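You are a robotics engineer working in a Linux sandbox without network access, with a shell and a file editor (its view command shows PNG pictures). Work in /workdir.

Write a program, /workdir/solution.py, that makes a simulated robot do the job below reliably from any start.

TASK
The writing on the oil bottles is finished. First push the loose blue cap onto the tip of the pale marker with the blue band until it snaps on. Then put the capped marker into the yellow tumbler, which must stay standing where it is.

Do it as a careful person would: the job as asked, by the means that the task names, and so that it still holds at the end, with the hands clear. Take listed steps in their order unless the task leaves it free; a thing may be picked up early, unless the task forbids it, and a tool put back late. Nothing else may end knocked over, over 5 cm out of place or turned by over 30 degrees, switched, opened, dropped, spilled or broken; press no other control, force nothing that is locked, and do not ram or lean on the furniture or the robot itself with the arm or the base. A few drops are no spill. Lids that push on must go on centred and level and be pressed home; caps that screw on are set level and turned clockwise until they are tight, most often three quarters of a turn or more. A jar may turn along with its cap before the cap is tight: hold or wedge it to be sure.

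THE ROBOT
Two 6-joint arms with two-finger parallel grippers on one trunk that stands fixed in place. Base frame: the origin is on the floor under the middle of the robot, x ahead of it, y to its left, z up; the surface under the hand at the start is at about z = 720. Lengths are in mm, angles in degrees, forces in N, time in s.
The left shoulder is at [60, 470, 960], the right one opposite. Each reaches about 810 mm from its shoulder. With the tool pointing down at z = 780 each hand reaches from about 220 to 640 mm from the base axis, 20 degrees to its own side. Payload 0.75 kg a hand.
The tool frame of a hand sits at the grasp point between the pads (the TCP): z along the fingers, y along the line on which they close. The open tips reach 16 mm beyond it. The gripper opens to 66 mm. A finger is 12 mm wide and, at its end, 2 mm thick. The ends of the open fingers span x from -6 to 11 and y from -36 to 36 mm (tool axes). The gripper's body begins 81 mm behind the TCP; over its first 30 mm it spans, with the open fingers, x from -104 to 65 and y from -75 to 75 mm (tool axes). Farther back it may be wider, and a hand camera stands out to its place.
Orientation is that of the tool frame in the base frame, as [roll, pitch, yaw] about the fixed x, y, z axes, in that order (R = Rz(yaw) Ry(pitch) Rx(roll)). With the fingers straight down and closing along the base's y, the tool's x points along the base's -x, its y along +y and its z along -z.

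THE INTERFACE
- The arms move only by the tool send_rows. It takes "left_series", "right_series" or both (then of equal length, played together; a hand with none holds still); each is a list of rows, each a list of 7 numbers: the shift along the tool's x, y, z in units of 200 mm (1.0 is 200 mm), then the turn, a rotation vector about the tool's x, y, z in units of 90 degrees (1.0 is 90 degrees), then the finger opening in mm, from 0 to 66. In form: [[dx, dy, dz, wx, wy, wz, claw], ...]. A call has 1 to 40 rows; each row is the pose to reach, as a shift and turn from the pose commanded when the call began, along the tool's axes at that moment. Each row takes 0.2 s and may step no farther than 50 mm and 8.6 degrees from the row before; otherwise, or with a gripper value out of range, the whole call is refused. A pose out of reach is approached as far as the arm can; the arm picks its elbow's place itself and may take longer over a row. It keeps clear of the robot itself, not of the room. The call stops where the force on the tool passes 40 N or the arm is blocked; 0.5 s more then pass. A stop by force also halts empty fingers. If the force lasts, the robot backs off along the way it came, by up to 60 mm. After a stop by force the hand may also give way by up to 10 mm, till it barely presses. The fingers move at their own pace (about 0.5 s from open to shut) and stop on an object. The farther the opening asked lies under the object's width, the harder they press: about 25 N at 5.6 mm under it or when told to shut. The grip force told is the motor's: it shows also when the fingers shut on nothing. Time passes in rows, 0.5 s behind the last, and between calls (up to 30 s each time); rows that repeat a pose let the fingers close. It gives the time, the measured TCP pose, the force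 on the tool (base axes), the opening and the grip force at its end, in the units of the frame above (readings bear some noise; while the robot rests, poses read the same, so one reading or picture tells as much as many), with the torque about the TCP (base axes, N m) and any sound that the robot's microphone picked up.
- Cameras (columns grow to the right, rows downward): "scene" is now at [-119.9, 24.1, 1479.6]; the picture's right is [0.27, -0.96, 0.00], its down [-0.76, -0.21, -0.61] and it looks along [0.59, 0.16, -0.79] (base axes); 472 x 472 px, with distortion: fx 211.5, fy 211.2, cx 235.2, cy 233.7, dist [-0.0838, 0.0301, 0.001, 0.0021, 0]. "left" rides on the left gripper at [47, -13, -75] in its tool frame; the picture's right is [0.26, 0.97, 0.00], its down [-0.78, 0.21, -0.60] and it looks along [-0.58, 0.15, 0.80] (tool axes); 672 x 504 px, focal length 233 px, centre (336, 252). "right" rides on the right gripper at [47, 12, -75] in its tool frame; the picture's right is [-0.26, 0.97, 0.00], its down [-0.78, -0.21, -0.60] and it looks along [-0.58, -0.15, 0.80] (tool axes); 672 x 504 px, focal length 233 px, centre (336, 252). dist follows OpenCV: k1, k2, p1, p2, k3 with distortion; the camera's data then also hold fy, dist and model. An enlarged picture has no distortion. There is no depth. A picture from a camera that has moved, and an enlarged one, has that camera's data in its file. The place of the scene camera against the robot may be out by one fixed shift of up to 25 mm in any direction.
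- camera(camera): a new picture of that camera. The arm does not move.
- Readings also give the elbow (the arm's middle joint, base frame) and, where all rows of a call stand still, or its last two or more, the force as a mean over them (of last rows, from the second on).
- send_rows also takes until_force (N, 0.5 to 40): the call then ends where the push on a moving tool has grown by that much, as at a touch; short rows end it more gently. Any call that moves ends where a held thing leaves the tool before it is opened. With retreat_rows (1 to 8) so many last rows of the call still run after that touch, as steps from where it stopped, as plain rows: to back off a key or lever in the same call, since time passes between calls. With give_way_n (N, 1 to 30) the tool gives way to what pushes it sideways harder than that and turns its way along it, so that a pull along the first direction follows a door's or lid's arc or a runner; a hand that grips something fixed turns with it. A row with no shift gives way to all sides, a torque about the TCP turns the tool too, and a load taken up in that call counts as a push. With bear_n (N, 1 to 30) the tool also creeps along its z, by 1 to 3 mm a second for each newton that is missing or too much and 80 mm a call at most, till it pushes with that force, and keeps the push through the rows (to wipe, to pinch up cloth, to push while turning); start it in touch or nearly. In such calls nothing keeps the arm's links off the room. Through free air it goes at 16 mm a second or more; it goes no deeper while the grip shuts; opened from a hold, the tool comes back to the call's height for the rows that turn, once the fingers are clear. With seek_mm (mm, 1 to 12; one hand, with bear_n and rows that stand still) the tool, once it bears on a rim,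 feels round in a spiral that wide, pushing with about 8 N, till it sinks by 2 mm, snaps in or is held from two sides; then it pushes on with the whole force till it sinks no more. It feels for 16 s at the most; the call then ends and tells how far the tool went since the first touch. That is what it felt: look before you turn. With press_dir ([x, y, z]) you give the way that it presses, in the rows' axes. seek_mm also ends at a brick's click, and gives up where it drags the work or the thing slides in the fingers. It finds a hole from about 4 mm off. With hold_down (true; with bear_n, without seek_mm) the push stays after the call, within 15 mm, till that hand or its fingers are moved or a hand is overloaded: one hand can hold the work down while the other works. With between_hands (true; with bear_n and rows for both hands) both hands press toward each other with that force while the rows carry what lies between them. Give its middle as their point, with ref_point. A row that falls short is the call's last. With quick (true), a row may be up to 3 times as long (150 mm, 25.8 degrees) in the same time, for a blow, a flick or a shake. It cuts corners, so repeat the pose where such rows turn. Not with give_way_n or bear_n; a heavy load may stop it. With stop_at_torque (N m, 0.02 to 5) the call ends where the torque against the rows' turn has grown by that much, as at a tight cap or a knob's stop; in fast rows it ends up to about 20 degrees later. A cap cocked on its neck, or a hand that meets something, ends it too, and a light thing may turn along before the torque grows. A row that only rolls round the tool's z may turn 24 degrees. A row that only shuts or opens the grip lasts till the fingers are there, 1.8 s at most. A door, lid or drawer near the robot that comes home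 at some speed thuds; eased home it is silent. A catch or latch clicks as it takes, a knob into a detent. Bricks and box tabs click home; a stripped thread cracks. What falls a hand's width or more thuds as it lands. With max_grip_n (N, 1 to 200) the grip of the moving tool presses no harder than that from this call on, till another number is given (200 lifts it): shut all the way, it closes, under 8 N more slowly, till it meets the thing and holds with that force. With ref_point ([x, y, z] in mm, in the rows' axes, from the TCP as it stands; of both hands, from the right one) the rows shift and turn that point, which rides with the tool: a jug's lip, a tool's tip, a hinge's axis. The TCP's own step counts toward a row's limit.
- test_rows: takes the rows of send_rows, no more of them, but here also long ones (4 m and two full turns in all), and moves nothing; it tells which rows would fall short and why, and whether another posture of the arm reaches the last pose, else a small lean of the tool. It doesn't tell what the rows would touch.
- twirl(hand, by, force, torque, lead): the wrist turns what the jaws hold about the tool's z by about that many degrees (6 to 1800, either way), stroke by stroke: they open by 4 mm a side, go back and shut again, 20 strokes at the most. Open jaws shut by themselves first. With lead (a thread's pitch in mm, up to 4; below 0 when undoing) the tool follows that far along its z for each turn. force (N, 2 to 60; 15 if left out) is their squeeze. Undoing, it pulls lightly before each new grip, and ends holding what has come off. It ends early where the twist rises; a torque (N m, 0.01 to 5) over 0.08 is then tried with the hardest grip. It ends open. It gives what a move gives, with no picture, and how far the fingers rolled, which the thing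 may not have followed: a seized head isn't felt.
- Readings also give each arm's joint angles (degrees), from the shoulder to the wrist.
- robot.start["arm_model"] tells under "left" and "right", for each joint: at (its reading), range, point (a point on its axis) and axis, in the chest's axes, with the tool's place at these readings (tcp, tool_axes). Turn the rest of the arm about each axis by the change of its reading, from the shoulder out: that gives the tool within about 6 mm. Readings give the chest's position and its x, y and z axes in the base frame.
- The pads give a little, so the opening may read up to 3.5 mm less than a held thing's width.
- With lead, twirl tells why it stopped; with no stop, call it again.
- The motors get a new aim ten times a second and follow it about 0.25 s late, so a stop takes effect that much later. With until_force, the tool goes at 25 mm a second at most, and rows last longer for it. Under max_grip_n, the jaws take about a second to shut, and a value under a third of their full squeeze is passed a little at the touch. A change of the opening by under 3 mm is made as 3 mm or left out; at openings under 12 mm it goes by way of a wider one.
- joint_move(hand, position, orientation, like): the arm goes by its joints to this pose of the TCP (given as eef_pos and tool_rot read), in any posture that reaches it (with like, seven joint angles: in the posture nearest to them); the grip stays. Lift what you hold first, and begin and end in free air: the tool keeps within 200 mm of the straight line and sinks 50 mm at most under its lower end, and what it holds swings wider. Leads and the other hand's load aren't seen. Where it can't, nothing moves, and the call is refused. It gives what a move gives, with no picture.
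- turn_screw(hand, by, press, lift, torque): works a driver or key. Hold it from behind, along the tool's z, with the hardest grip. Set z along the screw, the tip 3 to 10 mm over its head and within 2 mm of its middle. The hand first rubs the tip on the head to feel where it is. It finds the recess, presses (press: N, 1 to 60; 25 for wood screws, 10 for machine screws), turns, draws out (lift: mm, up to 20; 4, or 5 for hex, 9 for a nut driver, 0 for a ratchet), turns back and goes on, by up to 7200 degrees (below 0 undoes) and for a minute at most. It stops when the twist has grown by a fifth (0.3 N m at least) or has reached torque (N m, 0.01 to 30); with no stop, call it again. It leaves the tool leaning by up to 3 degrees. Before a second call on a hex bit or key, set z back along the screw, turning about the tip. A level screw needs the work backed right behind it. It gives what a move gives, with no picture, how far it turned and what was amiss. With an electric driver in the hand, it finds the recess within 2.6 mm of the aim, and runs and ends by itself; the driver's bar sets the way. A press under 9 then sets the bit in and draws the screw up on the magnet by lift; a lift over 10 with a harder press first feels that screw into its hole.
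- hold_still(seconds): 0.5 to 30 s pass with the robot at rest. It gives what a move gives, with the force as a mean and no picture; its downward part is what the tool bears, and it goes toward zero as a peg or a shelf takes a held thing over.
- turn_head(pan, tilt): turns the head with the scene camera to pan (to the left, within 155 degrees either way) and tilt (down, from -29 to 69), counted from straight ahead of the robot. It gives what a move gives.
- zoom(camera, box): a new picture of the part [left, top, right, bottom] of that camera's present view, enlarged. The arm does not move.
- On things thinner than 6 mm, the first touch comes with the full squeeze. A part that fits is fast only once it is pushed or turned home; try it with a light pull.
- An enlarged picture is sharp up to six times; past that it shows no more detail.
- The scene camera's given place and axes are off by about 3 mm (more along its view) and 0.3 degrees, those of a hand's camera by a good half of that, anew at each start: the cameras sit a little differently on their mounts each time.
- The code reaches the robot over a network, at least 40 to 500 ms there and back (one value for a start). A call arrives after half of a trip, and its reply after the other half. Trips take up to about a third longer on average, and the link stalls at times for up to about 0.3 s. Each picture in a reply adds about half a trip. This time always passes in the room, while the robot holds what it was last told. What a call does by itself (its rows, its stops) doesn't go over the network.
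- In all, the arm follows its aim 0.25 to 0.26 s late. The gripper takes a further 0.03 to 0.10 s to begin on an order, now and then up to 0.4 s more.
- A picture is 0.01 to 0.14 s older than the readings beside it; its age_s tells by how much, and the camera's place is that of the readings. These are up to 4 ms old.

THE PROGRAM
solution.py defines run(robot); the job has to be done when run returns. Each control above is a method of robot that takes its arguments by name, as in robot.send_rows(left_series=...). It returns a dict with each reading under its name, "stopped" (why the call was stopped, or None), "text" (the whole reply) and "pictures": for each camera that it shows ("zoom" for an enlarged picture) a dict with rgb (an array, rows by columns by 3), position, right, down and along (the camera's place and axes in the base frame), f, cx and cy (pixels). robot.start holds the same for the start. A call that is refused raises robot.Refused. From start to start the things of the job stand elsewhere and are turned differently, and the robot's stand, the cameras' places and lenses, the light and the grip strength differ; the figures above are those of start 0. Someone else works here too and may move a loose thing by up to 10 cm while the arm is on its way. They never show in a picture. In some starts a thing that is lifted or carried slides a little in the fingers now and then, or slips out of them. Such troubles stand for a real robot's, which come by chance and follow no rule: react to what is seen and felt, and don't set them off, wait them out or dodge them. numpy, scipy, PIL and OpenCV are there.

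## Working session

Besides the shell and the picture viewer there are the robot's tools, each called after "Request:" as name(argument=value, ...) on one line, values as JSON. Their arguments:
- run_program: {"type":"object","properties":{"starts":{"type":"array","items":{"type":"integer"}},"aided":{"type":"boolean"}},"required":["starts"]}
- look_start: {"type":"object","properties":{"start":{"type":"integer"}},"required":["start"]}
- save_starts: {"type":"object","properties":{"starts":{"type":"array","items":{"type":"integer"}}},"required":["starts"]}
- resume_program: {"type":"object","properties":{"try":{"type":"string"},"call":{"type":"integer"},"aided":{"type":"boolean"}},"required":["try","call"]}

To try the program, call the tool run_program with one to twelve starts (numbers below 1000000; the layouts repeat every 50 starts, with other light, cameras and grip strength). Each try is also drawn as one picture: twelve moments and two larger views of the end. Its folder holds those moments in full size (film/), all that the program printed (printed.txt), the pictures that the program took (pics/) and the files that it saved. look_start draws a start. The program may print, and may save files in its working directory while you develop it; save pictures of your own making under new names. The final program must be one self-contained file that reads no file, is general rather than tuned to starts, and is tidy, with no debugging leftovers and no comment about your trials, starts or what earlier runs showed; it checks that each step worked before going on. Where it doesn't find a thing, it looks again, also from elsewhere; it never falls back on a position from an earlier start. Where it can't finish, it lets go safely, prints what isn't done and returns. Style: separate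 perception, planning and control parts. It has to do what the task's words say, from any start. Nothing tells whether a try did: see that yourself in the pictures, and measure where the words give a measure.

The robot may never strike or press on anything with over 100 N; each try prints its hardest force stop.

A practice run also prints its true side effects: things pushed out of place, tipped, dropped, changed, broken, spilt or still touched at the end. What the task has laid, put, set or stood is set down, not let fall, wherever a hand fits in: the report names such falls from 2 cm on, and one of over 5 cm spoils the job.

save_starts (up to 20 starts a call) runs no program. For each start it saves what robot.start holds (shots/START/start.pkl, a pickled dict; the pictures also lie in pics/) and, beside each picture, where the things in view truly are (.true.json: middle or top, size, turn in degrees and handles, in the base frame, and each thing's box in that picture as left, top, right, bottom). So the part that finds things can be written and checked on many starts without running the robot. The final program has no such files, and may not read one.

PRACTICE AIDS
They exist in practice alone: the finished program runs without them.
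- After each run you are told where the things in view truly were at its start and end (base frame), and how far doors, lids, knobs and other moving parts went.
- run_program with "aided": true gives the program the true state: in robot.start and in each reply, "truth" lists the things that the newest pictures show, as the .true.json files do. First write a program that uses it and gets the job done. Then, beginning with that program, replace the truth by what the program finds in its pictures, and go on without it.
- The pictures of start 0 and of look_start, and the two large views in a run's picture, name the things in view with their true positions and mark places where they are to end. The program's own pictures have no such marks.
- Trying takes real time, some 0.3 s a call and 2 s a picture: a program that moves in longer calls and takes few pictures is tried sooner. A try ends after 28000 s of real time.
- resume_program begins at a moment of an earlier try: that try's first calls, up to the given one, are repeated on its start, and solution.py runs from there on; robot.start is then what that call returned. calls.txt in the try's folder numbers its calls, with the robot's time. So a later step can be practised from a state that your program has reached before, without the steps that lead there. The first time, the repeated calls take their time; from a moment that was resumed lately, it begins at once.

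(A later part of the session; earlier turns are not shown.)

```bash
cd /workdir; cat src/b_perception.py
```

```text
# ======================================================================================
# Perception
# ======================================================================================

class Unknown:
    """A pose to be fitted: a guess, and how far it may be out in its own axes."""

    def __init__(self, guess, shift=0.0, tilt=0.0):
        self.guess, self.step = guess, np.zeros(6)
        self.spread = np.r_[np.broadcast_to(shift, 3), np.broadcast_to(tilt, 3)].astype(float)

    @property
    def pose(self):
        return self.guess @ twist(self.step)


class Chain:
    """A product of fixed poses and of poses that are being fitted."""

    def __init__(self, *links):
        self.links = links

    @property
    def pose(self):
        result = np.eye(4)
        for link in self.links:
            result = result @ (link if isinstance(link, np.ndarray) else link.pose)
        return result

    @property
    def unknowns(self):
        return [u for link in self.links if not isinstance(link, np.ndarray)
                for u in (link.unknowns if isinstance(link, Chain) else [link])]


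def loose(shape, place, shift, tilt, about=None):
    """A thing that may shift any way, and tilt about a point of its axis."""
    about = shape.middle if about is None else about
    return Chain(Unknown(place @ along(about), shift, (tilt, tilt, 10 * shape.has_clip)), along(-about))


def resting(shape, place, shift, swing):
    """A thing that may slide and swing on the table."""
    spot = pose(position=on_axis(place, shape.middle))
    swing = 0 if is_upright(place) else swing
    return Chain(Unknown(spot, (shift, shift, 0.3), (0.3, 0.3, swing)), inverse(spot) @ place,
                 Unknown(np.eye(4), 0, (0, 0, 10 * shape.has_clip)))


def gripped(shape, grip, shift, tilt):
    """A thing that may slide and swivel between the pads, in the tool frame."""
    pads = pose(position=8 * Z)
    return Chain(Unknown(pads, (shift, min(shift, 1.5), shift), (min(tilt, 3), tilt, min(tilt, 3))),
                 inverse(pads) @ grip, Unknown(np.eye(4), 0, (0, 0, 10 * shape.has_clip)))


def camera_pose(picture):
    axes = np.column_stack([picture["right"], picture["down"], picture["along"]])
    return pose(Rotation.from_matrix(axes).as_matrix(), picture["position"])


def white_of(rgb):
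    """The colour of the white table: that of the bright, nearly grey pixels."""
    pixels = rgb.reshape(-1, 3).astype(float)
    grey = pixels[np.ptp(pixels, axis=1) < 0.25 * pixels.max(axis=1)]
    light = grey.sum(axis=1)
    return np.median(grey[light >= np.percentile(light, 92)], axis=0)


def sample(image, pixels, order=1):
    return ndimage.map_coordinates(image, [pixels[..., 1] - 0.5, pixels[..., 0] - 0.5],
                                   order=order, mode="nearest")


class View:
    """A picture without distortion, its camera, and maps of how strongly it shows each colour."""

    def __init__(self, picture, white, camera):
        self.camera, self.pose = camera, camera.pose
        self.f, self.centre = picture["f"], np.array([picture["cx"], picture["cy"]], float)
        self.rgb = picture["rgb"]
        self.size = np.array(self.rgb.shape[1::-1])
        smooth = cv2.GaussianBlur(self.rgb.astype(np.float32), (0, 0), 0.7)
        r, g, b = cv2.split(smooth / white.astype(np.float32))
        self.light = (r + g + b) / 3
        self.strength = {"blue": np.maximum(b - np.maximum(r, g), 0),
                         "green": np.maximum(g - np.maximum(r, b), 0) * 2,
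                         "yellow": np.maximum(np.minimum(r, g) - b, 0)}
        self.mask = {colour: s > 0.06 + 0.14 * self.light for colour, s in self.strength.items()}
        self.strength["dark"] = np.maximum(0.7 - self.light, 0)
        self.mask["dark"] = (self.light < 0.42) & ~self.mask["blue"]

    def project(self, points, eye=None):
        local = apply(inverse(self.pose if eye is None else eye), points)
        return self.centre + self.f * local[..., :2] / np.maximum(local[..., 2:], 1.0)

    def at_height(self, pixel, z):
        ray = self.pose[:3, :3] @ np.r_[(np.asarray(pixel) - self.centre) / self.f, 1]
        return self.pose[:3, 3] + ray * (z - self.pose[2, 3]) / min(ray[2], -1e-3)

    def scale(self, point):
        """Pixels per mm at a point."""
        return self.f / max((point - self.pose[:3, 3]) @ self.pose[:3, 2], 20.0)

    def inside(self, pixels, margin=0):
        return np.all((pixels >= margin) & (pixels <= self.size - margin), axis=-1)

    def blobs(self, colour, height):
        """Where the patches of a colour lie at a height, and their areas in square mm; largest first."""
        _, _, stats, centres = cv2.connectedComponentsWithStats(self.mask[colour].astype(np.uint8))
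        spots = [self.at_height(centre + 0.5, height) for centre in centres[1:]]
        areas = [n / self.scale(spot) ** 2 for n, spot in zip(stats[1:, cv2.CC_STAT_AREA], spots)]
        return sorted(zip(spots, areas), key=lambda blob: -blob[1])


CIRCLE = np.array([heading(a) for a in np.arange(0, 360, 7.5)])


def paint(view, things):
    """Draw the parts of (shape, pose) things from far to near.

    Gives the picture of part numbers and, for each part, its thing's number, its colour and the
    corners of its outline in the thing's frame and in the picture.
    """
    order = []
    for number, (shape, place) in enumerate(things):
        eye = apply(inverse(place), view.pose[:3, 3])
        for part in shape.parts:
            beside = max(part.rings[0][0] - eye[2], eye[2] - part.rings[-1][0])
            order.append((np.linalg.norm(eye - shape.middle * Z), beside, number, part))
    canvas, drawn = np.full(view.size[::-1], -1, np.int32), []
    for _, _, number, part in sorted(order, key=lambda entry: entry[:2], reverse=True):
        local = np.vstack([r * CIRCLE + [part.offset, 0, s] for s, r in part.rings])
        pixels = view.project(apply(things[number][1], local))
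        if np.abs(pixels).max() < 2e4:
            hull = cv2.convexHull(pixels.astype(np.float32), returnPoints=False).ravel()
            cv2.fillConvexPoly(canvas, np.round((pixels[hull] - 0.5) * 16).astype(np.int32),
                               len(drawn), shift=4)
            drawn.append((number, part.colour, local[hull], pixels[hull]))
    return canvas, drawn


def best_shift(view, shape, place, reach):
    """The shift in pixels, of up to `reach` mm, that best lays a thing's colours on the picture's.

    Also gives how well they then match, up to 1.
    """
    canvas, drawn = paint(view, [(shape, place)])
    colours = np.array([colour for _, colour, _, _ in drawn] + ["none"])
    rows, columns = np.nonzero(canvas >= 0)
    if len(rows) < 12:
        return np.zeros(2), 0.0
    scale = view.scale(on_axis(place, shape.middle))
    rim, far = int(max(2, 2 * scale)), int(np.clip(reach * scale, 2, 250))
    top, left = max(rows.min() - rim, 0), max(columns.min() - rim, 0)
    patch = canvas[top:rows.max() + rim + 1, left:columns.max() + rim + 1]
    score, total = np.zeros((2 * far + 1,) * 2), 1e-6
    for colour in sorted(set(colours) - {"pale", "none"}):
        body = (colours == colour)[patch].astype(np.float32)
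        if body.sum() < 3:
            continue
        around = cv2.dilate(body, np.ones((2 * rim + 1,) * 2)) - body
        seen = np.pad(view.mask[colour], far)[top:top + len(patch) + 2 * far,
                                              left:left + patch.shape[1] + 2 * far]
        weight = 0.6 if colour in ("dark", "green") else 1.0
        score += weight * cv2.matchTemplate(seen.astype(np.float32),
                                            body / body.sum() - around / max(around.sum(), 1), cv2.TM_CCORR)
        total += weight
    distance = np.hypot(*(np.indices(score.shape) - far)) / far
    row, column = np.unravel_index(np.argmax(score * (1 - 0.1 * distance ** 2)), score.shape)
    return np.array([column, row], float) - far, float(score[row, column] / total)


@dataclass
class Edge:
    """Points on the visible outline of a coloured part, and how far outward the picture shows them."""
    thing: int
    colour: str
    local: np.ndarray
    pixels: np.ndarray
    normals: np.ndarray
    scale: float
    offsets: np.ndarray = None
    found: np.ndarray = None
    hidden: np.ndarray = None


def outline(view, things):
    canvas, drawn = paint(view, things)
    colours = np.array([colour for _, colour, _, _ in drawn] + ["none"])
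    edges = []
    for index, (number, colour, local, corners) in enumerate(drawn):
        if colour == "pale":
            continue
        place = things[number][1]
        scale = view.scale(apply(place, local.mean(axis=0)))
        closed, closed_local = np.vstack([corners, corners[:1]]), np.vstack([local, local[:1]])
        run = np.r_[0, np.cumsum(np.linalg.norm(np.diff(closed, axis=0), axis=1))]
        at = np.arange(0, run[-1], max(2.0, 0.7 * scale, run[-1] / 200))
        side = np.minimum(np.searchsorted(run, at, side="right") - 1, len(corners) - 1)
        points = np.column_stack([np.interp(at, run, column) for column in closed_local.T])
        pixels = view.project(apply(place, points))
        forward = closed[side + 1] - closed[side]
        normals = forward[:, ::-1] * [1, -1] / np.maximum(np.linalg.norm(forward, axis=1), 1e-6)[:, None]
        inner, outer = (sample(canvas, pixels + k * normals, order=0) for k in (-1.2, 1.8))
        keep = view.inside(pixels, 3) & (inner == index) & (outer < index) & (colours[outer] != colour)
        if keep.any():
            edges.append(Edge(number, colour, points[keep], pixels[keep], normals[keep], scale))
    return edges


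def match_edge(view, edge, reach):
    """Look up to `reach` mm across the outline for the step from the part's colour to a bright one.

    A step to something dark is no evidence, since a finger may cover the part there.
    """
    width = max(1.5, 0.35 * edge.scale)
    limit = max(reach * edge.scale, 2.5)
    offsets = np.linspace(-limit, limit, 2 * int(min(2 * limit, 60)) + 1)
    points = edge.pixels[:, None] + offsets[None, :, None] * edge.normals[:, None]
    across = width * edge.normals[:, None]
    inner, outer = (sample(view.strength[edge.colour], points + k * across) for k in (-1, 1))
    step = np.where(view.inside(points, 2) & (outer < 0.6 * inner), inner - outer, 0)
    best = np.argmax(step * (1 - 0.5 * (offsets / limit) ** 2), axis=1)
    height = step[np.arange(len(best)), best]
    near = np.abs(offsets[None] - offsets[best][:, None]) <= 1.5 * width
    weights = np.maximum(step - 0.6 * height[:, None], 0) * near + 1e-9
    edge.offsets = (weights * offsets).sum(axis=1) / weights.sum(axis=1)
    beyond = edge.pixels + (edge.offsets + 1.5 * width)[:, None] * edge.normals
    edge.found = (height > 0.09) & (sample(view.light, beyond) > 0.36)
    edge.hidden = ~edge.found & (sample(view.light, edge.pixels + 1.5 * across[:, 0]) < 0.42)


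def rough_match(view, number, shape, place, reach):
    """The place of a whole thing in a picture, as an Edge of one point taken in two directions."""
    shift, score = best_shift(view, shape, place, reach)
    middle = on_axis(place, shape.middle)
    normals = np.tile(np.eye(2), (10, 1))
    return Edge(number, "none", np.tile(shape.middle * Z, (20, 1)), np.tile(view.project(middle), (20, 1)),
                normals, 5 * view.scale(middle), normals @ shift, np.full(20, score > 0.3))


@dataclass
class Quality:
    """For each view and thing: the outline points that agree with the picture, and those that don't."""
    agree: np.ndarray
    differ: np.ndarray

    def share(self, thing, view=slice(None)):
        agree = self.agree[view, thing].sum()
        return agree / max(agree + self.differ[view, thing].sum(), 1)

    def good(self, thing, view=slice(None)):
        return self.agree[view, thing].sum() >= 25 and self.share(thing, view) > 0.6


def fit(views, things, search=0, reaches=(5, 4, 3, 2, 1.2, 0.8)):
    """Adjust all unknown poses till the outlines of the (shape, Chain) things lie on the pictures' edges.

    With `search`, each thing is first looked for as a whole, that many mm around.
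    """
    chains = [view.camera for view in views] + [chain for _, chain in things]
    unknowns = {id(u): u for chain in chains for u in chain.unknowns}.values()
    free = [(u, k) for u in unknowns for k in np.nonzero(u.spread)[0]]

    def placed():
        for view in views:
            view.pose = view.camera.pose
        return [(shape, chain.pose) for shape, chain in things]

    def match(reach):
        now = placed()
        found = [outline(view, now) for view in views]
        for view, edges in zip(views, found):
            for edge in edges:
                match_edge(view, edge, reach)
        return found

    def misses(found):
        now, out = placed(), [np.zeros(0)]
        for view, edges in zip(views, found):
            for e in edges:
                moved = view.project(apply(now[e.thing][1], e.local)) - e.pixels
                out.append((((moved * e.normals).sum(axis=1) - e.offsets) / (0.5 + 0.1 * e.scale))[e.found])
        return np.concatenate(out)

    def adjust(found, softness):
        now = misses(found)
        slopes = np.zeros((len(now), len(free)))
        for column, (u, k) in enumerate(free):
            u.step[k] += 0.01
            slopes[:, column] = (misses(found) - now) / 0.01 * u.spread[k]
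            u.step[k] -= 0.01
        before = np.array([u.step[k] / u.spread[k] for u, k in free])
        change = np.zeros(len(free))
        for soft in softness * np.array([4, 2, 1.2, 1.2, 1.2]):
            weighted = slopes.T * 0.1 / (1 + ((now + slopes @ change) / soft) ** 2) ** 2
            change = -np.linalg.solve(weighted @ slopes + np.eye(len(free)), weighted @ now + before)
        for (u, k), amount in zip(free, change):
            u.step[k] += amount * u.spread[k]

    if search:
        for reach in (search, search / 2):
            now = placed()
            adjust([[rough_match(view, n, *thing, reach) for n, thing in enumerate(now)] for view in views],
                   reach / 3)
    for reach in reaches:
        adjust(match(reach), reach)

    quality = Quality(*np.zeros((2, len(views), len(things))))
    for row, edges in enumerate(match(1.5)):
        for e in edges:
            close = e.found & (np.abs(e.offsets) < 0.8 + 0.3 * e.scale)
            quality.agree[row, e.thing] += close.sum()
            quality.differ[row, e.thing] += np.sum(~close & ~e.hidden)
    return quality


def turned_to_clip(views, shape, place):
    """The pose, spun about its axis so that the cap's clip covers the most blue and the least else."""
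    if not shape.has_clip:
        return place

    def cover(candidate):
        total = 0.0
        for view in views:
            canvas, drawn = paint(view, [(shape, candidate)])
            blue = np.array([colour == "blue" for _, colour, _, _ in drawn] + [False])[canvas]
            seen = view.mask["blue"][blue]
            total += (seen.sum() - np.sum(~seen & ~view.mask["dark"][blue])) / view.scale(place[:3, 3]) ** 2
        return total

    return max((place @ spun(a) for a in sorted(range(-180, 180, 15), key=abs)), key=cover)


def centred(grip):
    """A thing's pose in the tool frame, after the closing pads have brought its axis into their middle."""
    return pose(aligned(grip, grip[:3, 2] * [1, 0, 1])[:3, :3], grip[:3, 3] * [1, 0, 1])


def find_grip(view, shape, tool, before):
    """How a thing lies in the fingers, where it may have slid and swivelled since `before`; or None."""
    pads = pose(position=8 * Z)
    changes = sorted(itertools.product((0, -12, 12, -25, 25, -40, 40, -60, 60), (0, -7, 7, -15, 15)),
                     key=lambda change: abs(change[0]) / 2 + abs(change[1]))
    guesses = [pads @ pose(turn(Y, swivel)) @ inverse(pads) @ before @ along(slide) for swivel, slide in changes]

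    def likely():
        yield guesses[0]
        yield from sorted(guesses[1:], key=lambda guess: -best_shift(view, shape, tool @ guess, 4)[1])[:4]

    best, most = None, 0.0
    for guess in likely():
        chain = gripped(shape, guess, 4, 8)
        quality = fit([view], [(shape, Chain(tool, chain))], search=8)
        if quality.good(0) and quality.share(0) > most:
            best, most = chain.pose, quality.share(0)
        if most > 0.75:
            break
    return best


def resting_guesses(shape, view, pixel):
    """The poses in which a thing may rest on the table with its main patch of colour at a pixel."""
    if shape is TUMBLER:
        return [standing(shape, view.at_height(pixel, TABLE_Z + 0.55 * TUMBLER_HEIGHT))]
    spot = view.at_height(pixel, TABLE_Z + shape.radius)
    if shape is CAP:
        return ([standing(shape, view.at_height(pixel, TABLE_Z + CAP.middle))]
                + [lying(shape, spot, a) for a in range(0, 180, 15)])
    return [lying(shape, spot - (BLUE_BAND - shape.middle) * heading(a), a) for a in range(0, 360, 4)]


class Camera:
    """One of the robot's cameras; `mounting` gives the Chain of its true pose for a picture."""

    def __init__(self, robot, name, mounting):
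        self.robot, self.name, self.mounting = robot, name, mounting
        self.whole = robot.start["pictures"][name]
        self.white = white_of(self.whole["rgb"])

    def box_round(self, eye, points, margin):
        """The part of the picture, in its proportions, that shows the points with `margin` mm to spare."""
        p, size = self.whole, np.array(self.whole["rgb"].shape[1::-1], float)
        local = apply(inverse(eye), points)
        depth = np.maximum(local[:, 2:], 30.0)
        flat = np.clip(np.vstack([(local[:, :2] + k * margin) / depth for k in (-1, 1)]), -1.5, 1.5)
        lens = np.array([[p["f"], 0, p["cx"]], [0, p.get("fy", p["f"]), p["cy"]], [0, 0, 1]], float)
        pixels = cv2.projectPoints(np.c_[flat, np.ones(len(flat))], np.zeros(3), np.zeros(3), lens,
                                   np.asarray(p.get("dist", np.zeros(5)), float))[0][:, 0]
        low, high = np.clip(pixels.min(axis=0), 0, size), np.clip(pixels.max(axis=0), 0, size)
        half = size / 2 * np.clip(np.max((high - low) / size), 1 / 6, 0.96)
        middle = np.clip((low + high) / 2, half, size - half)
        return [int(v) for v in np.r_[middle - half, middle + half]]

    def look(self, points, margin):
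        box = self.box_round(self.mounting(None).pose, np.atleast_2d(points), margin)
        picture = self.robot.zoom(camera=self.name, box=box)["pictures"]["zoom"]
        return View(picture, self.white, self.mounting(picture))

    def look_at(self, things, margin):
        return self.look([on_axis(place, s) for shape, place in things for s in (shape.start, shape.end)],
                         margin + max(shape.radius for shape, _ in things))


WORK_AREA = np.array([[170.0, -420.0], [680.0, 440.0]])
PATCH = {TUMBLER: ("yellow", 80, 2000, 20000), CAP: ("blue", 14, 100, 1400),
         MARKER: ("blue", 12, 20, 330), CAPPED: ("blue", 12, 20, 330)}     # colour, height, area limits


def view_of_table(camera):
    corners = [(x, y, z) for x, y in itertools.product(*WORK_AREA.T) for z in (TABLE_Z, TABLE_Z + 150)]
    return camera.look(corners, 10)


def search_table(camera, wide, shapes):
    """Find one of some shapes with the same main patch on the table: (shape, pose, close view) or None."""
    colour, height, least, most = PATCH[shapes[0]]
    spots = [spot for spot, area in wide.blobs(colour, TABLE_Z + height)
             if least < area < most and np.all((WORK_AREA[0] < spot[:2]) & (spot[:2] < WORK_AREA[1]))]
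    for spot in spots[:4]:
        view = camera.look(spot, shapes[0].end - shapes[0].start)
        near = min(view.blobs(colour, TABLE_Z + height) or [(spot, 0)],
                   key=lambda blob: np.linalg.norm(blob[0] - spot) + 50 * (blob[1] < least))[0]
        results = []
        for shape in shapes:
            guesses = resting_guesses(shape, view, view.project(near))
            guesses.sort(key=lambda guess: -best_shift(view, shape, guess, 5)[1])
            for guess in guesses[:3]:
                chain = resting(shape, guess, 10, 8)
                fit([view], [(shape, chain)], search=12, reaches=(4, 3, 2))
                chain = resting(shape, turned_to_clip([view], shape, chain.pose), 5, 5)
                quality = fit([view], [(shape, chain)], reaches=(2, 1.2, 0.8))
                match = best_shift(view, shape, chain.pose, 1)[1]
                if quality.share(0) > 0.45 and match > 0.45:
                    results.append((quality.share(0) + match, shape, chain.pose))
        if results:
            return max(results, key=lambda result: result[0])[1:] + (view,)
    return None


class Table:
    """What rests where on the table, as the scene camera sees it."""

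    def __init__(self, robot):
        self.height = Unknown(np.eye(4))        # by how much the camera is higher than it is said to be
        self.camera = Camera(robot, "scene", self.mounting)
        self.places = {}

    def mounting(self, picture):
        return Chain(self.height, camera_pose(picture or self.camera.whole))

    def search(self, *kinds):
        """Look over the whole table for kinds of things, each a tuple of shapes; gives the close views."""
        wide, views = view_of_table(self.camera), []
        for shapes in kinds:
            for shape in shapes:
                self.places.pop(shape, None)
            found = search_table(self.camera, wide, shapes)
            if found:
                self.places[found[0]] = found[1]
                views.append(found[2])
        return views

    def gauge(self, views):
        """Find the camera's height from the things' sizes."""
        self.height.spread[2] = 15
        things = [(shape, resting(shape, place, 20, 3)) for shape, place in self.places.items()]
        quality = fit(views, things, reaches=(3, 3, 2, 2, 1.2, 1.2, 0.8))
        self.height.spread[2] = 0
        if all(quality.good(n) for n in range(len(things))):
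            self.places = {shape: chain.pose for shape, chain in things}
        else:
            self.height.step[2] = 0

    def confirm(self, shape):
        """Look at a thing again; tells whether it is seen about where it was."""
        place = self.places[shape]
        chain = resting(shape, place, 10, 5)
        quality = fit([self.camera.look_at([(shape, place)], 20)], [(shape, chain)], search=10)
        if quality.good(0):
            self.places[shape] = chain.pose
        return quality.good(0)
```

```bash
cd /workdir; cat src/c_planning.py
```

```text
# ======================================================================================
# Planning
# ======================================================================================

class Kinematics:
    """An arm with a turning base, two pitch joints and a spherical wrist, elbow up."""

    def __init__(self, model, chest):
        points = np.array(model["point"], float)
        self.shoulder = points[1] + chest
        self.upper, self.fore, self.hand = (np.linalg.norm(a - b) for a, b in (
            (points[3], points[1]), (points[5], points[3]), (np.array(model["tcp"]), points[5])))
        upper = points[3] - points[1]
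        self.crook = np.degrees(np.arctan2(np.hypot(*upper[:2]), upper[2])) - model["at"][1]
        self.limits = np.array(model["range"], float)[[0, 1, 3, 4, 5, 6]]
        self.limits[4, 0] = 0       # the wrist stays bent one way, clear of its singular posture

    def frames(self, q):
        """Elbow, wrist and tool pose for joint angles."""
        base = turn(Z, q[0])
        elbow = self.shoulder + self.upper * base @ turn(Y, q[1] + self.crook) @ Z
        forearm = base @ turn(Y, q[1] + q[2])
        wrist = elbow + self.fore * forearm @ Z
        tool = forearm @ Rotation.from_euler("ZYZ", q[3:], degrees=True).as_matrix()
        return elbow, wrist, pose(tool, wrist + self.hand * tool @ Z)

    def solve(self, tool):
        """Joint angles for a tool pose, or None out of reach."""
        to_wrist = on_axis(tool, -self.hand) - self.shoulder
        distance = np.linalg.norm(to_wrist)
        if not 60 < distance < self.upper + self.fore:
            return None
        rise = np.arctan2(np.hypot(*to_wrist[:2]), to_wrist[2])
        spread = self.upper ** 2 - self.fore ** 2
        upper = np.degrees(rise - np.arccos((distance ** 2 + spread) / (2 * distance * self.upper)))
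        fore = np.degrees(rise + np.arccos((distance ** 2 - spread) / (2 * distance * self.fore)))
        base = np.degrees(np.arctan2(to_wrist[1], to_wrist[0]))
        w = (turn(Z, base) @ turn(Y, fore)).T @ tool[:3, :3]
        wrist = np.degrees([np.arctan2(w[1, 2], w[0, 2]), np.arccos(np.clip(w[2, 2], -1, 1)),
                            np.arctan2(w[2, 1], -w[2, 0])])
        return np.r_[base, upper - self.crook, fore - upper + self.crook, wrist]

    def slack(self, q):
        """How far, in degrees, a posture is from joint limits, full stretch and a straight wrist."""
        if q is None:
            return -90.0
        return float(min(np.min(q - self.limits[:, 0]), np.min(self.limits[:, 1] - q),
                         q[2] - self.crook - 8, q[4] - 10))


def hand_spheres(opening):
    """Spheres (x, y, z, radius) in the tool frame that cover a hand; the first six are its fingertips."""
    finger = ((1.5, 1.5, 11, 5), (2, 3.5, 0, 8), (2, 6, -14, 11), (3, 9, -33, 17), (6, 12, -57, 25))
    return np.array([(x, side * (opening / 2 + y), z, r) for x, y, z, r in finger for side in (-1, 1)]
                    + [(x, y, -89, 21) for x in (-9, 9) for y in (-60, -30, 0, 30, 60)]
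                    + [(46, y, -81, 17) for y in (-12, 12)]
                    + [(-45, 0, -112, 26), (-85, 0, -114, 32), (0, 0, -125, 35), (0, 0, -165, 35)], float)


FINGERTIPS = 6


def placed(t, spheres):
    return np.c_[apply(t, spheres[:, :3]), spheres[:, 3]]


def thing_spheres(shape, place):
    places = np.linspace(shape.start + 6, shape.end - 6, int((shape.end - shape.start) / 15) + 1)
    return np.array([np.r_[on_axis(place, s), shape.radius] for s in places])


def gap(a, b):
    """The least distance between two sets of spheres."""
    if not len(a) or not len(b):
        return np.inf
    return float(np.min(np.linalg.norm(a[:, None, :3] - b[None, :, :3], axis=2) - a[:, None, 3] - b[None, :, 3]))


def sight_gap(eye, point, spheres):
    """How far the line of sight to a point passes from the spheres."""
    line = point - eye
    share = np.clip((spheres[:, :3] - eye) @ line / (line @ line), 0, 1)
    return float(np.min(np.linalg.norm(eye + share[:, None] * line - spheres[:, :3], axis=1) - spheres[:, 3]))


NO_SPHERES = np.zeros((0, 4))
PLATE_FRONT, PLATE_TOP = 190.0, 840.0       # the plate that the arms stand on
CLUTTER_FRONT, CLUTTER_TOP = 700.0, 960.0   # the far side of the table, where the bottles are


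class Room:
    """What a hand has to keep clear of: the furniture, the tumbler and any further spheres."""

    def __init__(self, tumbler, others=NO_SPHERES):
        self.tumbler, self.others = tumbler, others

    def tumbler_gap(self, spheres):
        """The distance from the tumbler's wall, on either side of it."""
        local = spheres[:, :3] - self.tumbler[:3, 3]
        points = np.c_[np.hypot(local[:, 0], local[:, 1]) - TUMBLER_FOOT, local[:, 2]]
        wall = np.array([TUMBLER_RIM - TUMBLER_FOOT, TUMBLER_HEIGHT])
        share = np.clip(points @ wall / (wall @ wall), 0, 1)
        return float(np.min(np.linalg.norm(points - share[:, None] * wall, axis=1) - spheres[:, 3]))

    def side_gap(self, spheres):
        """The distance from everything but the table's top."""
        x, _, z, r = spheres.T
        plate = np.maximum(x - PLATE_FRONT, z - PLATE_TOP) - r
        clutter = np.maximum(CLUTTER_FRONT - x, z - CLUTTER_TOP) - r
        return min(plate.min(), clutter.min(), self.tumbler_gap(spheres), gap(spheres, self.others))

    def gap(self, spheres):
        return min(self.side_gap(spheres), float(np.min(spheres[:, 2] - spheres[:, 3])) - TABLE_Z)


def shortfall(value, wanted):
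    """A cost that is 0 from the wanted value on and 1 at zero."""
    return max(0.0, 1 - value / wanted) ** 2


def posture_cost(arm, q):
    """High near joint limits, and for a stretched arm, whose friction reads as a large force."""
    slack = arm.slack(q)
    return np.inf if slack < 2 else 3 * shortfall(slack, 20) + 4 * shortfall(q[2] - 20, 40)


PAD = np.array([1.5, 0.0, 16.0])    # the middle of the fingertips' ends, in the tool frame
GRASP_OPENING, RELEASE_OPENING = 40.0, 30.0
OVER_RIM = TUMBLER_HEIGHT + 18      # a lift that takes the marker's lower end well over the tumbler's rim


@dataclass
class Grasp:
    """A tool pose in the frame of a thing, and what speaks against it."""
    tool: np.ndarray
    cost: float


def grasp_at(point, approach, camera_side, depth):
    """The tool pose with the fingertips `depth` beyond a point between them."""
    tool = pose_along(point, approach, camera_side)
    return tool @ pose(position=depth * Z - PAD)


def lying_grasps(place, spots, leans):
    """Grasps across a lying thing. spots, leans: {place on the axis or lean toward its start: cost}."""
    axis = unit(place[:3, 2] * [1, 1, 0])
    for (s, spot_cost), (lean, lean_cost), roll, side in itertools.product(
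            spots.items(), leans.items(), (0, -8, 8), (-1, 1)):
        approach = turn(axis, roll) @ turn(np.cross(Z, axis), lean) @ -Z
        point = on_axis(place, s)
        lowest = 4.5 * abs(np.sin(np.radians(lean))) + (GRASP_OPENING / 2 + 2) * abs(np.sin(np.radians(roll)))
        depth = (point[2] - TABLE_Z - 2.5 - lowest + 0.15 * abs(roll)) / -approach[2]
        yield Grasp(inverse(place) @ grasp_at(point, approach, side * axis, depth),
                    spot_cost + lean_cost + 0.1 * abs(roll))


def upright_cap_grasps(place, leans):
    """Grasps of a standing cap's upper end, with the pads beside the clip."""
    point = on_axis(place, CAP.middle) + 8 * Z
    for direction, (lean, lean_cost) in itertools.product(range(0, 360, 10), leans.items()):
        side = heading(direction)
        closing = np.cross(Z, side)
        yield Grasp(inverse(place) @ grasp_at(point, turn(closing, lean) @ -Z, side, 11),
                    lean_cost + 3 * (closing @ place[:3, 0]) ** 2)


def grasps_to_use(shape, place):
    """The grasps that leave free what is needed: the marker's tip, the cap's mouth, the capped marker's rear."""
    if shape is MARKER:
        return lying_grasps(place, {s: ((s - 68) / 35) ** 2 for s in range(58, 99, 10)},
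                            {a: ((a - 10) / 35) ** 2 for a in (-30, -15, 0, 15, 30)})
    if shape is CAPPED:
        return lying_grasps(place, {55: 0, 42: 0.2, 68: 0.3}, {a: (a / 35) ** 2 for a in (-40, -20, 0, 20)})
    if not is_upright(place):
        return lying_grasps(place, {13: 0}, {45: 0, 35: 0.3, 20: 1})
    if place[2, 2] > 0:
        return []
    return upright_cap_grasps(place, {a: (a / 25) ** 2 for a in (0, -15, 15, -30, 30)})


def grasps_to_move(shape, place):
    """The grasps that only serve to take a thing to a better place."""
    if is_upright(place):
        leans = (-45, 45) if place[2, 2] > 0 else (0, -20, 20, -40, 40)
        return upright_cap_grasps(place, {a: abs(a) / 45 for a in leans})
    spots = [CAP.middle] if shape is CAP else range(40, 121, 20)
    return lying_grasps(place, {s: abs(s - shape.middle) / 60 for s in spots},
                        {a: abs(a) / 45 for a in (-42, -20, 0, 20, 42)})


def backed_off(tool):
    """Where a hand is just before it takes a thing at a tool pose, or just after."""
    return shifted(tool @ along(-24), 8 * Z)


def table_cost(hand, room, tool, limit=np.inf):
    """What speaks against a hand going down to the table at a tool pose."""
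    cost = 0.0
    for stage in (tool, backed_off(tool)):
        q = hand.posture_for(stage)
        cost += posture_cost(hand.arm, q) / 2
        if cost >= limit:
            return np.inf
        spheres = hand.spheres(q, GRASP_OPENING, load=False)
        clear = min(room.side_gap(spheres), room.gap(spheres[FINGERTIPS:]) + 10)
        cost += 6 * shortfall(clear, 35) if clear > 9 else np.inf
    return cost


def choose_grasp(hand, room, place, grasps):
    """The best of some grasps for a hand, with its whole cost, or (None, inf)."""
    best, least = None, np.inf
    for grasp in sorted(grasps, key=lambda g: g.cost):
        cost = grasp.cost + table_cost(hand, room, place @ grasp.tool, least - grasp.cost)
        if cost < least:
            best, least = grasp, cost
    return best, least


def air_cost(hand, room, tool, least_gap, wanted_gap):
    """What speaks against a hand being at a tool pose in the air."""
    q = hand.posture_for(tool)
    cost = posture_cost(hand.arm, q)
    if np.isinf(cost):
        return cost
    clear = room.gap(hand.spheres(q))
    return cost + 4 * shortfall(clear, wanted_gap) if clear > least_gap else np.inf


def cheapest(options, lack):
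    """The choice of the cheapest (cost, choice) option."""
    cost, choice = min(options, key=lambda option: option[0], default=(np.inf, None))
    if np.isinf(cost):
        raise Trouble(lack)
    return choice


def plan_lookout(hand, room, tool):
    """A tool pose well above a grasp, from which the hand's camera sees the place."""
    options = []
    for upright, distance in itertools.product((1, 0.5, 0), (170, 130, 210)):
        lookout = aligned(tool, (1 - upright) * tool[:3, 2] - upright * Z) @ along(-distance)
        options.append((air_cost(hand, room, lookout, 25, 60) + 0.3 * (1 - upright) + abs(distance - 170) / 200,
                        lookout))
    return cheapest(options, f"the {hand.side} hand has no place to look from")


def plan_wait(hand, room, spots):
    """Where a hand waits out of the way: at its own side if empty, else low over the table."""
    if not hand.held:
        spot = hand.arm.shoulder * [1, 0.8, 1] + [250, 0, 50]
        return pose_along(spot, -Z, hand.arm.shoulder - spot)
    middle = on_axis(hand.load, hand.held.middle)
    shifts = [np.r_[spot, TABLE_Z + height] - middle for spot in spots for height in (70, 130, 200)]
    return cheapest([(air_cost(hand, room, shifted(hand.pose, shift), 20, 70) + np.linalg.norm(shift) / 300,
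                      shifted(hand.pose, shift)) for shift in shifts], f"the {hand.side} hand can't make way")


def plan_rest(hand, taker, room, spots):
    """Where a hand puts down what it holds, so that `taker` gets a good grasp of it: the thing's pose."""
    shape, approach = hand.held, hand.grip[2, :3]       # the tool's z in the thing's frame
    upward = spun(180 - np.degrees(np.arctan2(approach[1], approach[0])))
    places = [lying(shape, spot, a) @ upward for spot in spots for a in range(0, 360, 30)]
    if shape is CAP:
        places += [standing(shape, spot) @ spun(a) for spot in spots for a in range(0, 360, 45)]
    options = []
    for place in places:
        tool = place @ inverse(hand.grip)
        clear = room.side_gap(thing_spheres(shape, place))
        if clear > 20:
            away = np.linalg.norm(tool[:3, 3] - hand.pose[:3, 3]) / 400 + angle_between(tool[:3, 0], hand.pose[:3, 0]) / 200
            options.append((table_cost(hand, room, tool) + 3 * shortfall(clear, 60) + away, place))
    best, least = None, np.inf
    for cost, place in sorted(options, key=lambda option: option[0]):
        if cost >= least:
            break
        cost += min(choose_grasp(taker, room, place, grasps_to_use(shape, place))[1], 30)
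        if cost < least:
            best, least = place, cost
    return cheapest([(least, best)], f"there is no place to put the {shape.name} down")


def stow_options(hand, room, grip):
    """Ways to stand the capped marker in the tumbler, cap down: (cost, its pose against the tumbler's foot)."""
    for (tilt, way), roll in itertools.product([(0, 0)] + [(10, a) for a in range(0, 360, 30)], range(0, 360, 15)):
        axis = turn(np.cross(Z, heading(way)), tilt) @ Z
        tip = (TUMBLER_FLOOR + 4 + 0.15 * tilt) * Z - 0.6 * tilt * heading(way)
        place = pose_along(tip, axis, heading(roll)) @ along(-SEATED)
        tool = shifted(place, room.tumbler[:3, 3]) @ inverse(grip)
        low, high = hand.posture_for(tool), hand.posture_for(shifted(tool, OVER_RIM * Z))
        cost = (posture_cost(hand.arm, low) + posture_cost(hand.arm, high)) / 2 + 0.2 * (tilt == 0)
        if np.isfinite(cost):
            clear = room.gap(hand.spheres(low, RELEASE_OPENING, load=False))
            if clear > 7:
                yield cost + 2 * shortfall(clear, 20) + np.abs(high - hand.q)[3:].sum() / 600, place


def plan_stow(hand, room):
    return cheapest(stow_options(hand, room, hand.grip), "the hand can't stand the marker in the tumbler")


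def plan_end_grip(hand, room):
    """The grip on the marker's rear end from which a hand best stands it in the tumbler."""
    options = []
    for lean in (0, 15, 30):
        grip = inverse(grasp_at((MARKER_LENGTH - 14) * Z, turn(Y, lean) @ -Z, -X, 10))
        options += [(cost + lean / 100, grip) for cost, _ in stow_options(hand, room, grip)]
    return cheapest(options, "the tumbler is out of reach")


def plan_route(hand, room, goal):
    """Postures by which a hand gets to a tool pose by its joints, as clear of the room as can be."""
    end = hand.posture_for(goal)
    if hand.arm.slack(end) < 0:
        raise Trouble(f"the {hand.side} hand can't reach its goal")
    ends = [(hand.spheres(q), room.gap(hand.spheres(q))) for q in (hand.q, end)]

    def lack(q):
        """By how much a posture is too near to something; the ends of the way may be nearer than its middle."""
        spheres = hand.spheres(q)
        wanted = min([35] + [clear + 0.2 * np.abs(spheres - there).max() - 2 for there, clear in ends])
        return max(1 - room.gap(spheres) / wanted, 0) if wanted > 1 else 0

    options = []
    ways = ((0, 0), (50, 0), (100, 0), (60, 60), (150, 0), (120, 100), (200, 60))   # up, and back
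    for first, last in sorted(itertools.product(ways, ways), key=lambda pair: sum(map(sum, pair))):
        vias = [hand.posture_for(shifted(tool, up * Z + back * unit((hand.arm.shoulder - tool[:3, 3]) * [1, 1, 0])))
                for tool, (up, back) in ((hand.pose, first), (goal, last)) if up]
        if all(hand.arm.slack(q) > 0 for q in vias):
            route = [hand.q] + vias + [end]
            worst = max(lack(q) for a, b in zip(route, route[1:])
                        for q in np.linspace(a, b, int(np.abs(b - a).max() / 3) + 2))
            options.append((worst if worst < 0.6 else np.inf, route[1:]))
            if worst == 0:
                break
    return cheapest(options, f"there is no clear way for the {hand.side} hand")


def cap_on_axis(marker, cap, depth):
    """The cap's pose, in line with the marker, with its mouth `depth` past the nib's point."""
    return pose(aligned(cap, marker[:3, 2])[:3, :3], on_axis(marker, depth - CAP_LENGTH))


@dataclass
class Role:
    """A hand's part in a meeting: the marker's pose in its tool frame once the hands have met,
    and how far from there along the marker's axis it begins."""
    hand: object
    grip: np.ndarray
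    start: float = 0.0


def plan_meeting(roles, room, eye):
    """Where and how two hands meet on the marker's axis: their tool poses when they have met.

    Both arms should be at ease there and clear of each other, with the marker in the scene camera's sight.
    """
    def options(role, marker):
        hand, found = role.hand, []
        for roll in range(0, 360, 20):
            tool = marker @ spun(roll) @ inverse(role.grip)
            postures = [hand.posture_for(shifted(tool, s * marker[:3, 2])) for s in (0, role.start)]
            cost = np.mean([posture_cost(hand.arm, q) for q in postures])
            if np.isinf(cost):
                continue
            spheres, begin = (hand.spheres(q, load=False) for q in postures)
            clear = min(room.gap(spheres), room.gap(begin))
            if clear > 25:
                cost += 4 * shortfall(clear, 60) + np.abs(postures[0] - hand.q)[3:].sum() / 400
                cost += sum(weight * shortfall(max(sight_gap(eye, on_axis(marker, s), spheres), 0), 22)
                            for s, weight in ((-10, 1), (15, 2), (BLUE_BAND, 0.7)))
                downward = -unit(on_axis(marker, COLLAR) - (tool @ hand.mount)[:3, 3])[2]
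                found.append((cost + 1.5 * shortfall(max(downward, 0), 0.4), tool, spheres))
        return sorted(found, key=lambda option: option[0])[:3]

    best, least = None, np.inf
    for z, x, y, direction, slope in itertools.product((800, 850, 900, 960), (310, 370), (-140, -80, -20, 40),
                                                       (70, 90, 110), (0, 20)):
        cost = (z - 800) / 150 + abs(direction - 90) / 80 + slope / 100
        marker = pose_along([x, y, z], turn(np.cross(Z, heading(direction)), -slope) @ heading(direction), Z)
        if cost >= least or room.gap(thing_spheres(CAPPED, marker)) < 40:
            continue
        first = options(roles[0], marker)
        if not first or cost + first[0][0] >= least:
            continue
        for (cost_a, tool_a, a), (cost_b, tool_b, b) in itertools.product(first, options(roles[1], marker)):
            apart = gap(a, b)
            total = cost + cost_a + cost_b + 3 * shortfall(apart, 30)
            if apart > 10 and total < least:
                best, least = (tool_a, tool_b), total
    return cheapest([(least, best)], "there is no place where the hands can meet")
```

```bash
cd /workdir; cat src/d_control.py
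```

```text
# ======================================================================================
# Control
# ======================================================================================

ROW_UNITS = np.array([200.0] * 3 + [90.0] * 3)
STIFFNESS = np.array([3.5] * 3 + [1.05] * 3)        # of the joints, in N m per degree


class Offsets:
    """What an arm's readings are out by: six joint angles, and a shift against the scene camera."""
    SPREAD = np.array([1.0, 0.7, 1.0, 3.0, 2.0, 3.5, 10.0, 10.0, 5.0])

    def __init__(self, hand):
        self.hand, self.q, self.before = hand, hand.q.copy(), hand.offsets.copy()
        self.step, self.spread = np.zeros(9), hand.unsure * self.SPREAD

    @property
    def values(self):
        return self.before + self.step

    @property
    def pose(self):
        return shifted(self.hand.arm.frames(self.q + self.values[:6])[2], self.values[6:])


class Hand:
    """One arm with its gripper and camera. It is sent to true poses, and makes up for its joints' friction."""

    def __init__(self, robot, side):
        self.robot, self.side = robot, side
        self.arm = Kinematics(robot.start["arm_model"][side], np.array(robot.start["chest position"], float))
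        self.offsets = np.zeros(9)
        self.extra_lag = np.zeros((2, 6))
        self.held, self.grip = None, None       # the shape in the fingers and its pose in the tool frame
        self.opening = 66.0
        self.note(robot.start)
        self.command = self.q.copy()
        self.mount = inverse(self.arm.frames(self.q)[2]) @ camera_pose(robot.start["pictures"][side])
        self.unsure, self.doubt = 1.0, None     # the share of the usual offsets still unknown; their next fit
        self.camera = Camera(robot, side, self.mounting)
        self.note(robot.joint_move(hand=side, position=list(robot.start[side + "_eef_pos"]),
                                   orientation=list(robot.start[side + "_tool_rot"])))

    # ---- where it is

    def note(self, reply):
        rotation = Rotation.from_euler("xyz", reply[self.side + "_tool_rot"], degrees=True).as_matrix()
        self.note_pose(pose(rotation, reply[self.side + "_eef_pos"]))
        self.width = reply[self.side + "_gripper_width"]

    def note_pose(self, reading):
        q = self.arm.solve(reading)
        self.q = self.q if q is None else q

    def mounting(self, picture):
        if picture is None:
            return Chain(self.pose, self.mount)
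        if self.doubt is None:
            self.mount = inverse(self.arm.frames(self.q)[2]) @ camera_pose(picture)
        self.note_pose(camera_pose(picture) @ inverse(self.mount))
        self.doubt = Offsets(self)
        return Chain(self.doubt, self.mount)

    def believe(self):
        """Take over the offsets fitted to the last picture."""
        self.offsets, self.unsure = self.doubt.values, 0.3

    @property
    def load(self):
        """The pose of the held thing."""
        return self.pose @ self.grip

    def pose_at(self, q):
        return shifted(self.arm.frames(q + self.offsets[:6])[2], self.offsets[6:])

    @property
    def pose(self):
        return self.pose_at(self.q)

    def posture_for(self, tool):
        q = self.arm.solve(shifted(tool, -self.offsets[6:]))
        return None if q is None else q - self.offsets[:6]

    def spheres(self, q, opening=None, load=True):
        """Spheres that cover the hand, the forearm and what is held, in a posture."""
        elbow, wrist, tool = self.arm.frames(q + self.offsets[:6])
        parts = [placed(tool, hand_spheres(self.width if opening is None else opening)),
                 np.c_[np.linspace(wrist, elbow, 7), np.full(7, 40.0)]]
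        if load and self.held:
            parts.append(thing_spheres(self.held, tool @ self.grip))
        return np.vstack(parts) + np.r_[self.offsets[6:], 0]

    # ---- moving

    def lag(self, q):
        """By how much each joint stays over its command after it moved down the scale, and up it."""
        out = np.hypot(*(self.arm.frames(q)[1] - self.arm.shoulder)[:2])
        return self.extra_lag + [[0.13, 0.9 + 0.0039 * out, 0.8, 0.3, 0.3, 0.2],
                                 [-0.13, 0.2, -0.25, -0.3, -0.3, -0.2]]

    def strain(self, force, point):
        """By how much the joints' commands have to lead, for the hand to exert a force at a point."""
        local = apply(inverse(self.pose), point)
        levers = np.array([apply(self.pose_at(self.q + 0.01 * e), local) - point for e in np.eye(6)])
        return levers / np.radians(0.01) / 1000 @ force / STIFFNESS

    def row_to(self, command):
        step = step_between(self.arm.frames(self.command)[2], self.arm.frames(command)[2])
        return [float(v) for v in np.r_[step / ROW_UNITS, self.opening]]

    def at_ease(self, q):
        """The command that leaves the joints' friction unloaded at a posture, so that they don't creep."""
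        return q - self.lag(q).mean(axis=0)

    def follow(self, postures, pace=25.0):
        """Go through postures at `pace` mm a row, with each joint's command ahead by its dead band."""
        commands, q, over = [], self.q, self.q - self.command
        ways = np.full(6, -1)
        for goal in postures:
            moving = np.abs(goal - q) > 0.04
            ways[moving] = (goal > q)[moving]
            span = step_between(self.arm.frames(q)[2], self.arm.frames(goal)[2])
            count = int(max(np.linalg.norm(span[:3]) / pace, np.abs(goal - q).max() / (0.25 * pace))) + 1
            for between in np.linspace(q, goal, count + 1)[1:]:
                over = np.where(moving, self.lag(between)[ways, range(6)], over)
                commands.append(between - over)
            q = goal
        self.play(commands + [commands[-1], commands[-1], self.at_ease(q)])
        missed = np.where(ways >= 0, self.q - q, 0)
        self.extra_lag[ways, range(6)] = np.clip(self.extra_lag[ways, range(6)] + 0.7 * missed, -0.8, 0.8)

    def play(self, commands):
        """Send joint commands as rows of tool poses, within the limits of rows and calls."""
        dense, last = [], self.command
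        for command in commands:
            span = step_between(self.arm.frames(last)[2], self.arm.frames(command)[2])
            count = int(max(np.linalg.norm(span[:3]) / 40, np.linalg.norm(span[3:]) / 7.5)) + 1
            dense += list(np.linspace(last, command, count + 1)[1:])
            last = command
        while dense:
            rows = list(itertools.takewhile(lambda row: np.linalg.norm(row[3:6]) < 1.6, map(self.row_to, dense[:40])))
            reply = self.robot.send_rows(**{self.side + "_series": rows})
            self.note(reply)
            if reply["stopped"]:
                self.command = self.q.copy()
                raise Trouble(f"the {self.side} hand was stopped: {reply['stopped']}")
            self.command, dense = dense[len(rows) - 1], dense[len(rows):]

    def glide(self, goal, pace=12.0, tolerance=None, point=(0, 0, 0)):
        """Go straight to a tool pose; with a tolerance, correct till a point of the tool is that near."""
        start = self.pose
        span = step_between(start, goal)
        count = int(max(np.linalg.norm(span[:3]) / 25, np.linalg.norm(span[3:]) / 8)) + 1
        postures = [self.posture_for(start @ twist(span * k / count)) for k in range(1, count + 1)]
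        if any(self.arm.slack(q) < -6 for q in postures):
            raise Trouble(f"the {self.side} hand can't go straight to its goal")
        self.follow(postures, pace)
        for _ in range(3 if tolerance else 0):
            if np.linalg.norm(apply(self.pose, point) - apply(goal, point)) < tolerance:
                break
            self.follow(postures[-1:], pace)

    def set_fingers(self, opening):
        self.opening = opening
        self.play([self.at_ease(self.q)] * 4)


def move_together(hands, commands, rows):
    """Ease the joints' commands of both hands over to new ones."""
    series = {hand.side + "_series": [hand.row_to(q) for q in np.linspace(hand.command, command, rows + 1)[1:]]
              for hand, command in zip(hands, commands)}
    reply = hands[0].robot.send_rows(**series)
    for hand, command in zip(hands, commands):
        hand.note(reply)
        hand.command = hand.q.copy() if reply["stopped"] else command
    return reply


class Press:
    """Two hands that bear against each other along the marker's axis, both staying in line."""

    def __init__(self, marker_hand, cap_hand):
        self.hands = marker_hand, cap_hand
        axis, point = marker_hand.load[:3, 2], on_axis(marker_hand.load, COLLAR)
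        self.rest = [hand.at_ease(hand.q) for hand in self.hands]
        self.strain = [marker_hand.strain(-axis, point), cap_hand.strain(axis, point)]
        self.sounds = ""

    @property
    def depth(self):
        """How far the cap's mouth is past the nib's point, if nothing has slid in the fingers."""
        marker_hand, cap_hand = self.hands
        return on_axis(inverse(marker_hand.load) @ cap_hand.load, CAP_LENGTH)[2]

    def bear(self, force):
        """Push with a force, or pull with one below zero; tells whether the robot went through with it."""
        reply = move_together(self.hands, [rest + force * strain for rest, strain in zip(self.rest, self.strain)], 3)
        self.sounds += reply.get("heard", "")
        print('   F', force, 'depth %.1f' % self.depth, on_axis(inverse(self.hands[0].load) @ self.hands[1].load, CAP_LENGTH)[:2], reply['left_force'], reply['right_force'])
        return not reply["stopped"]
```

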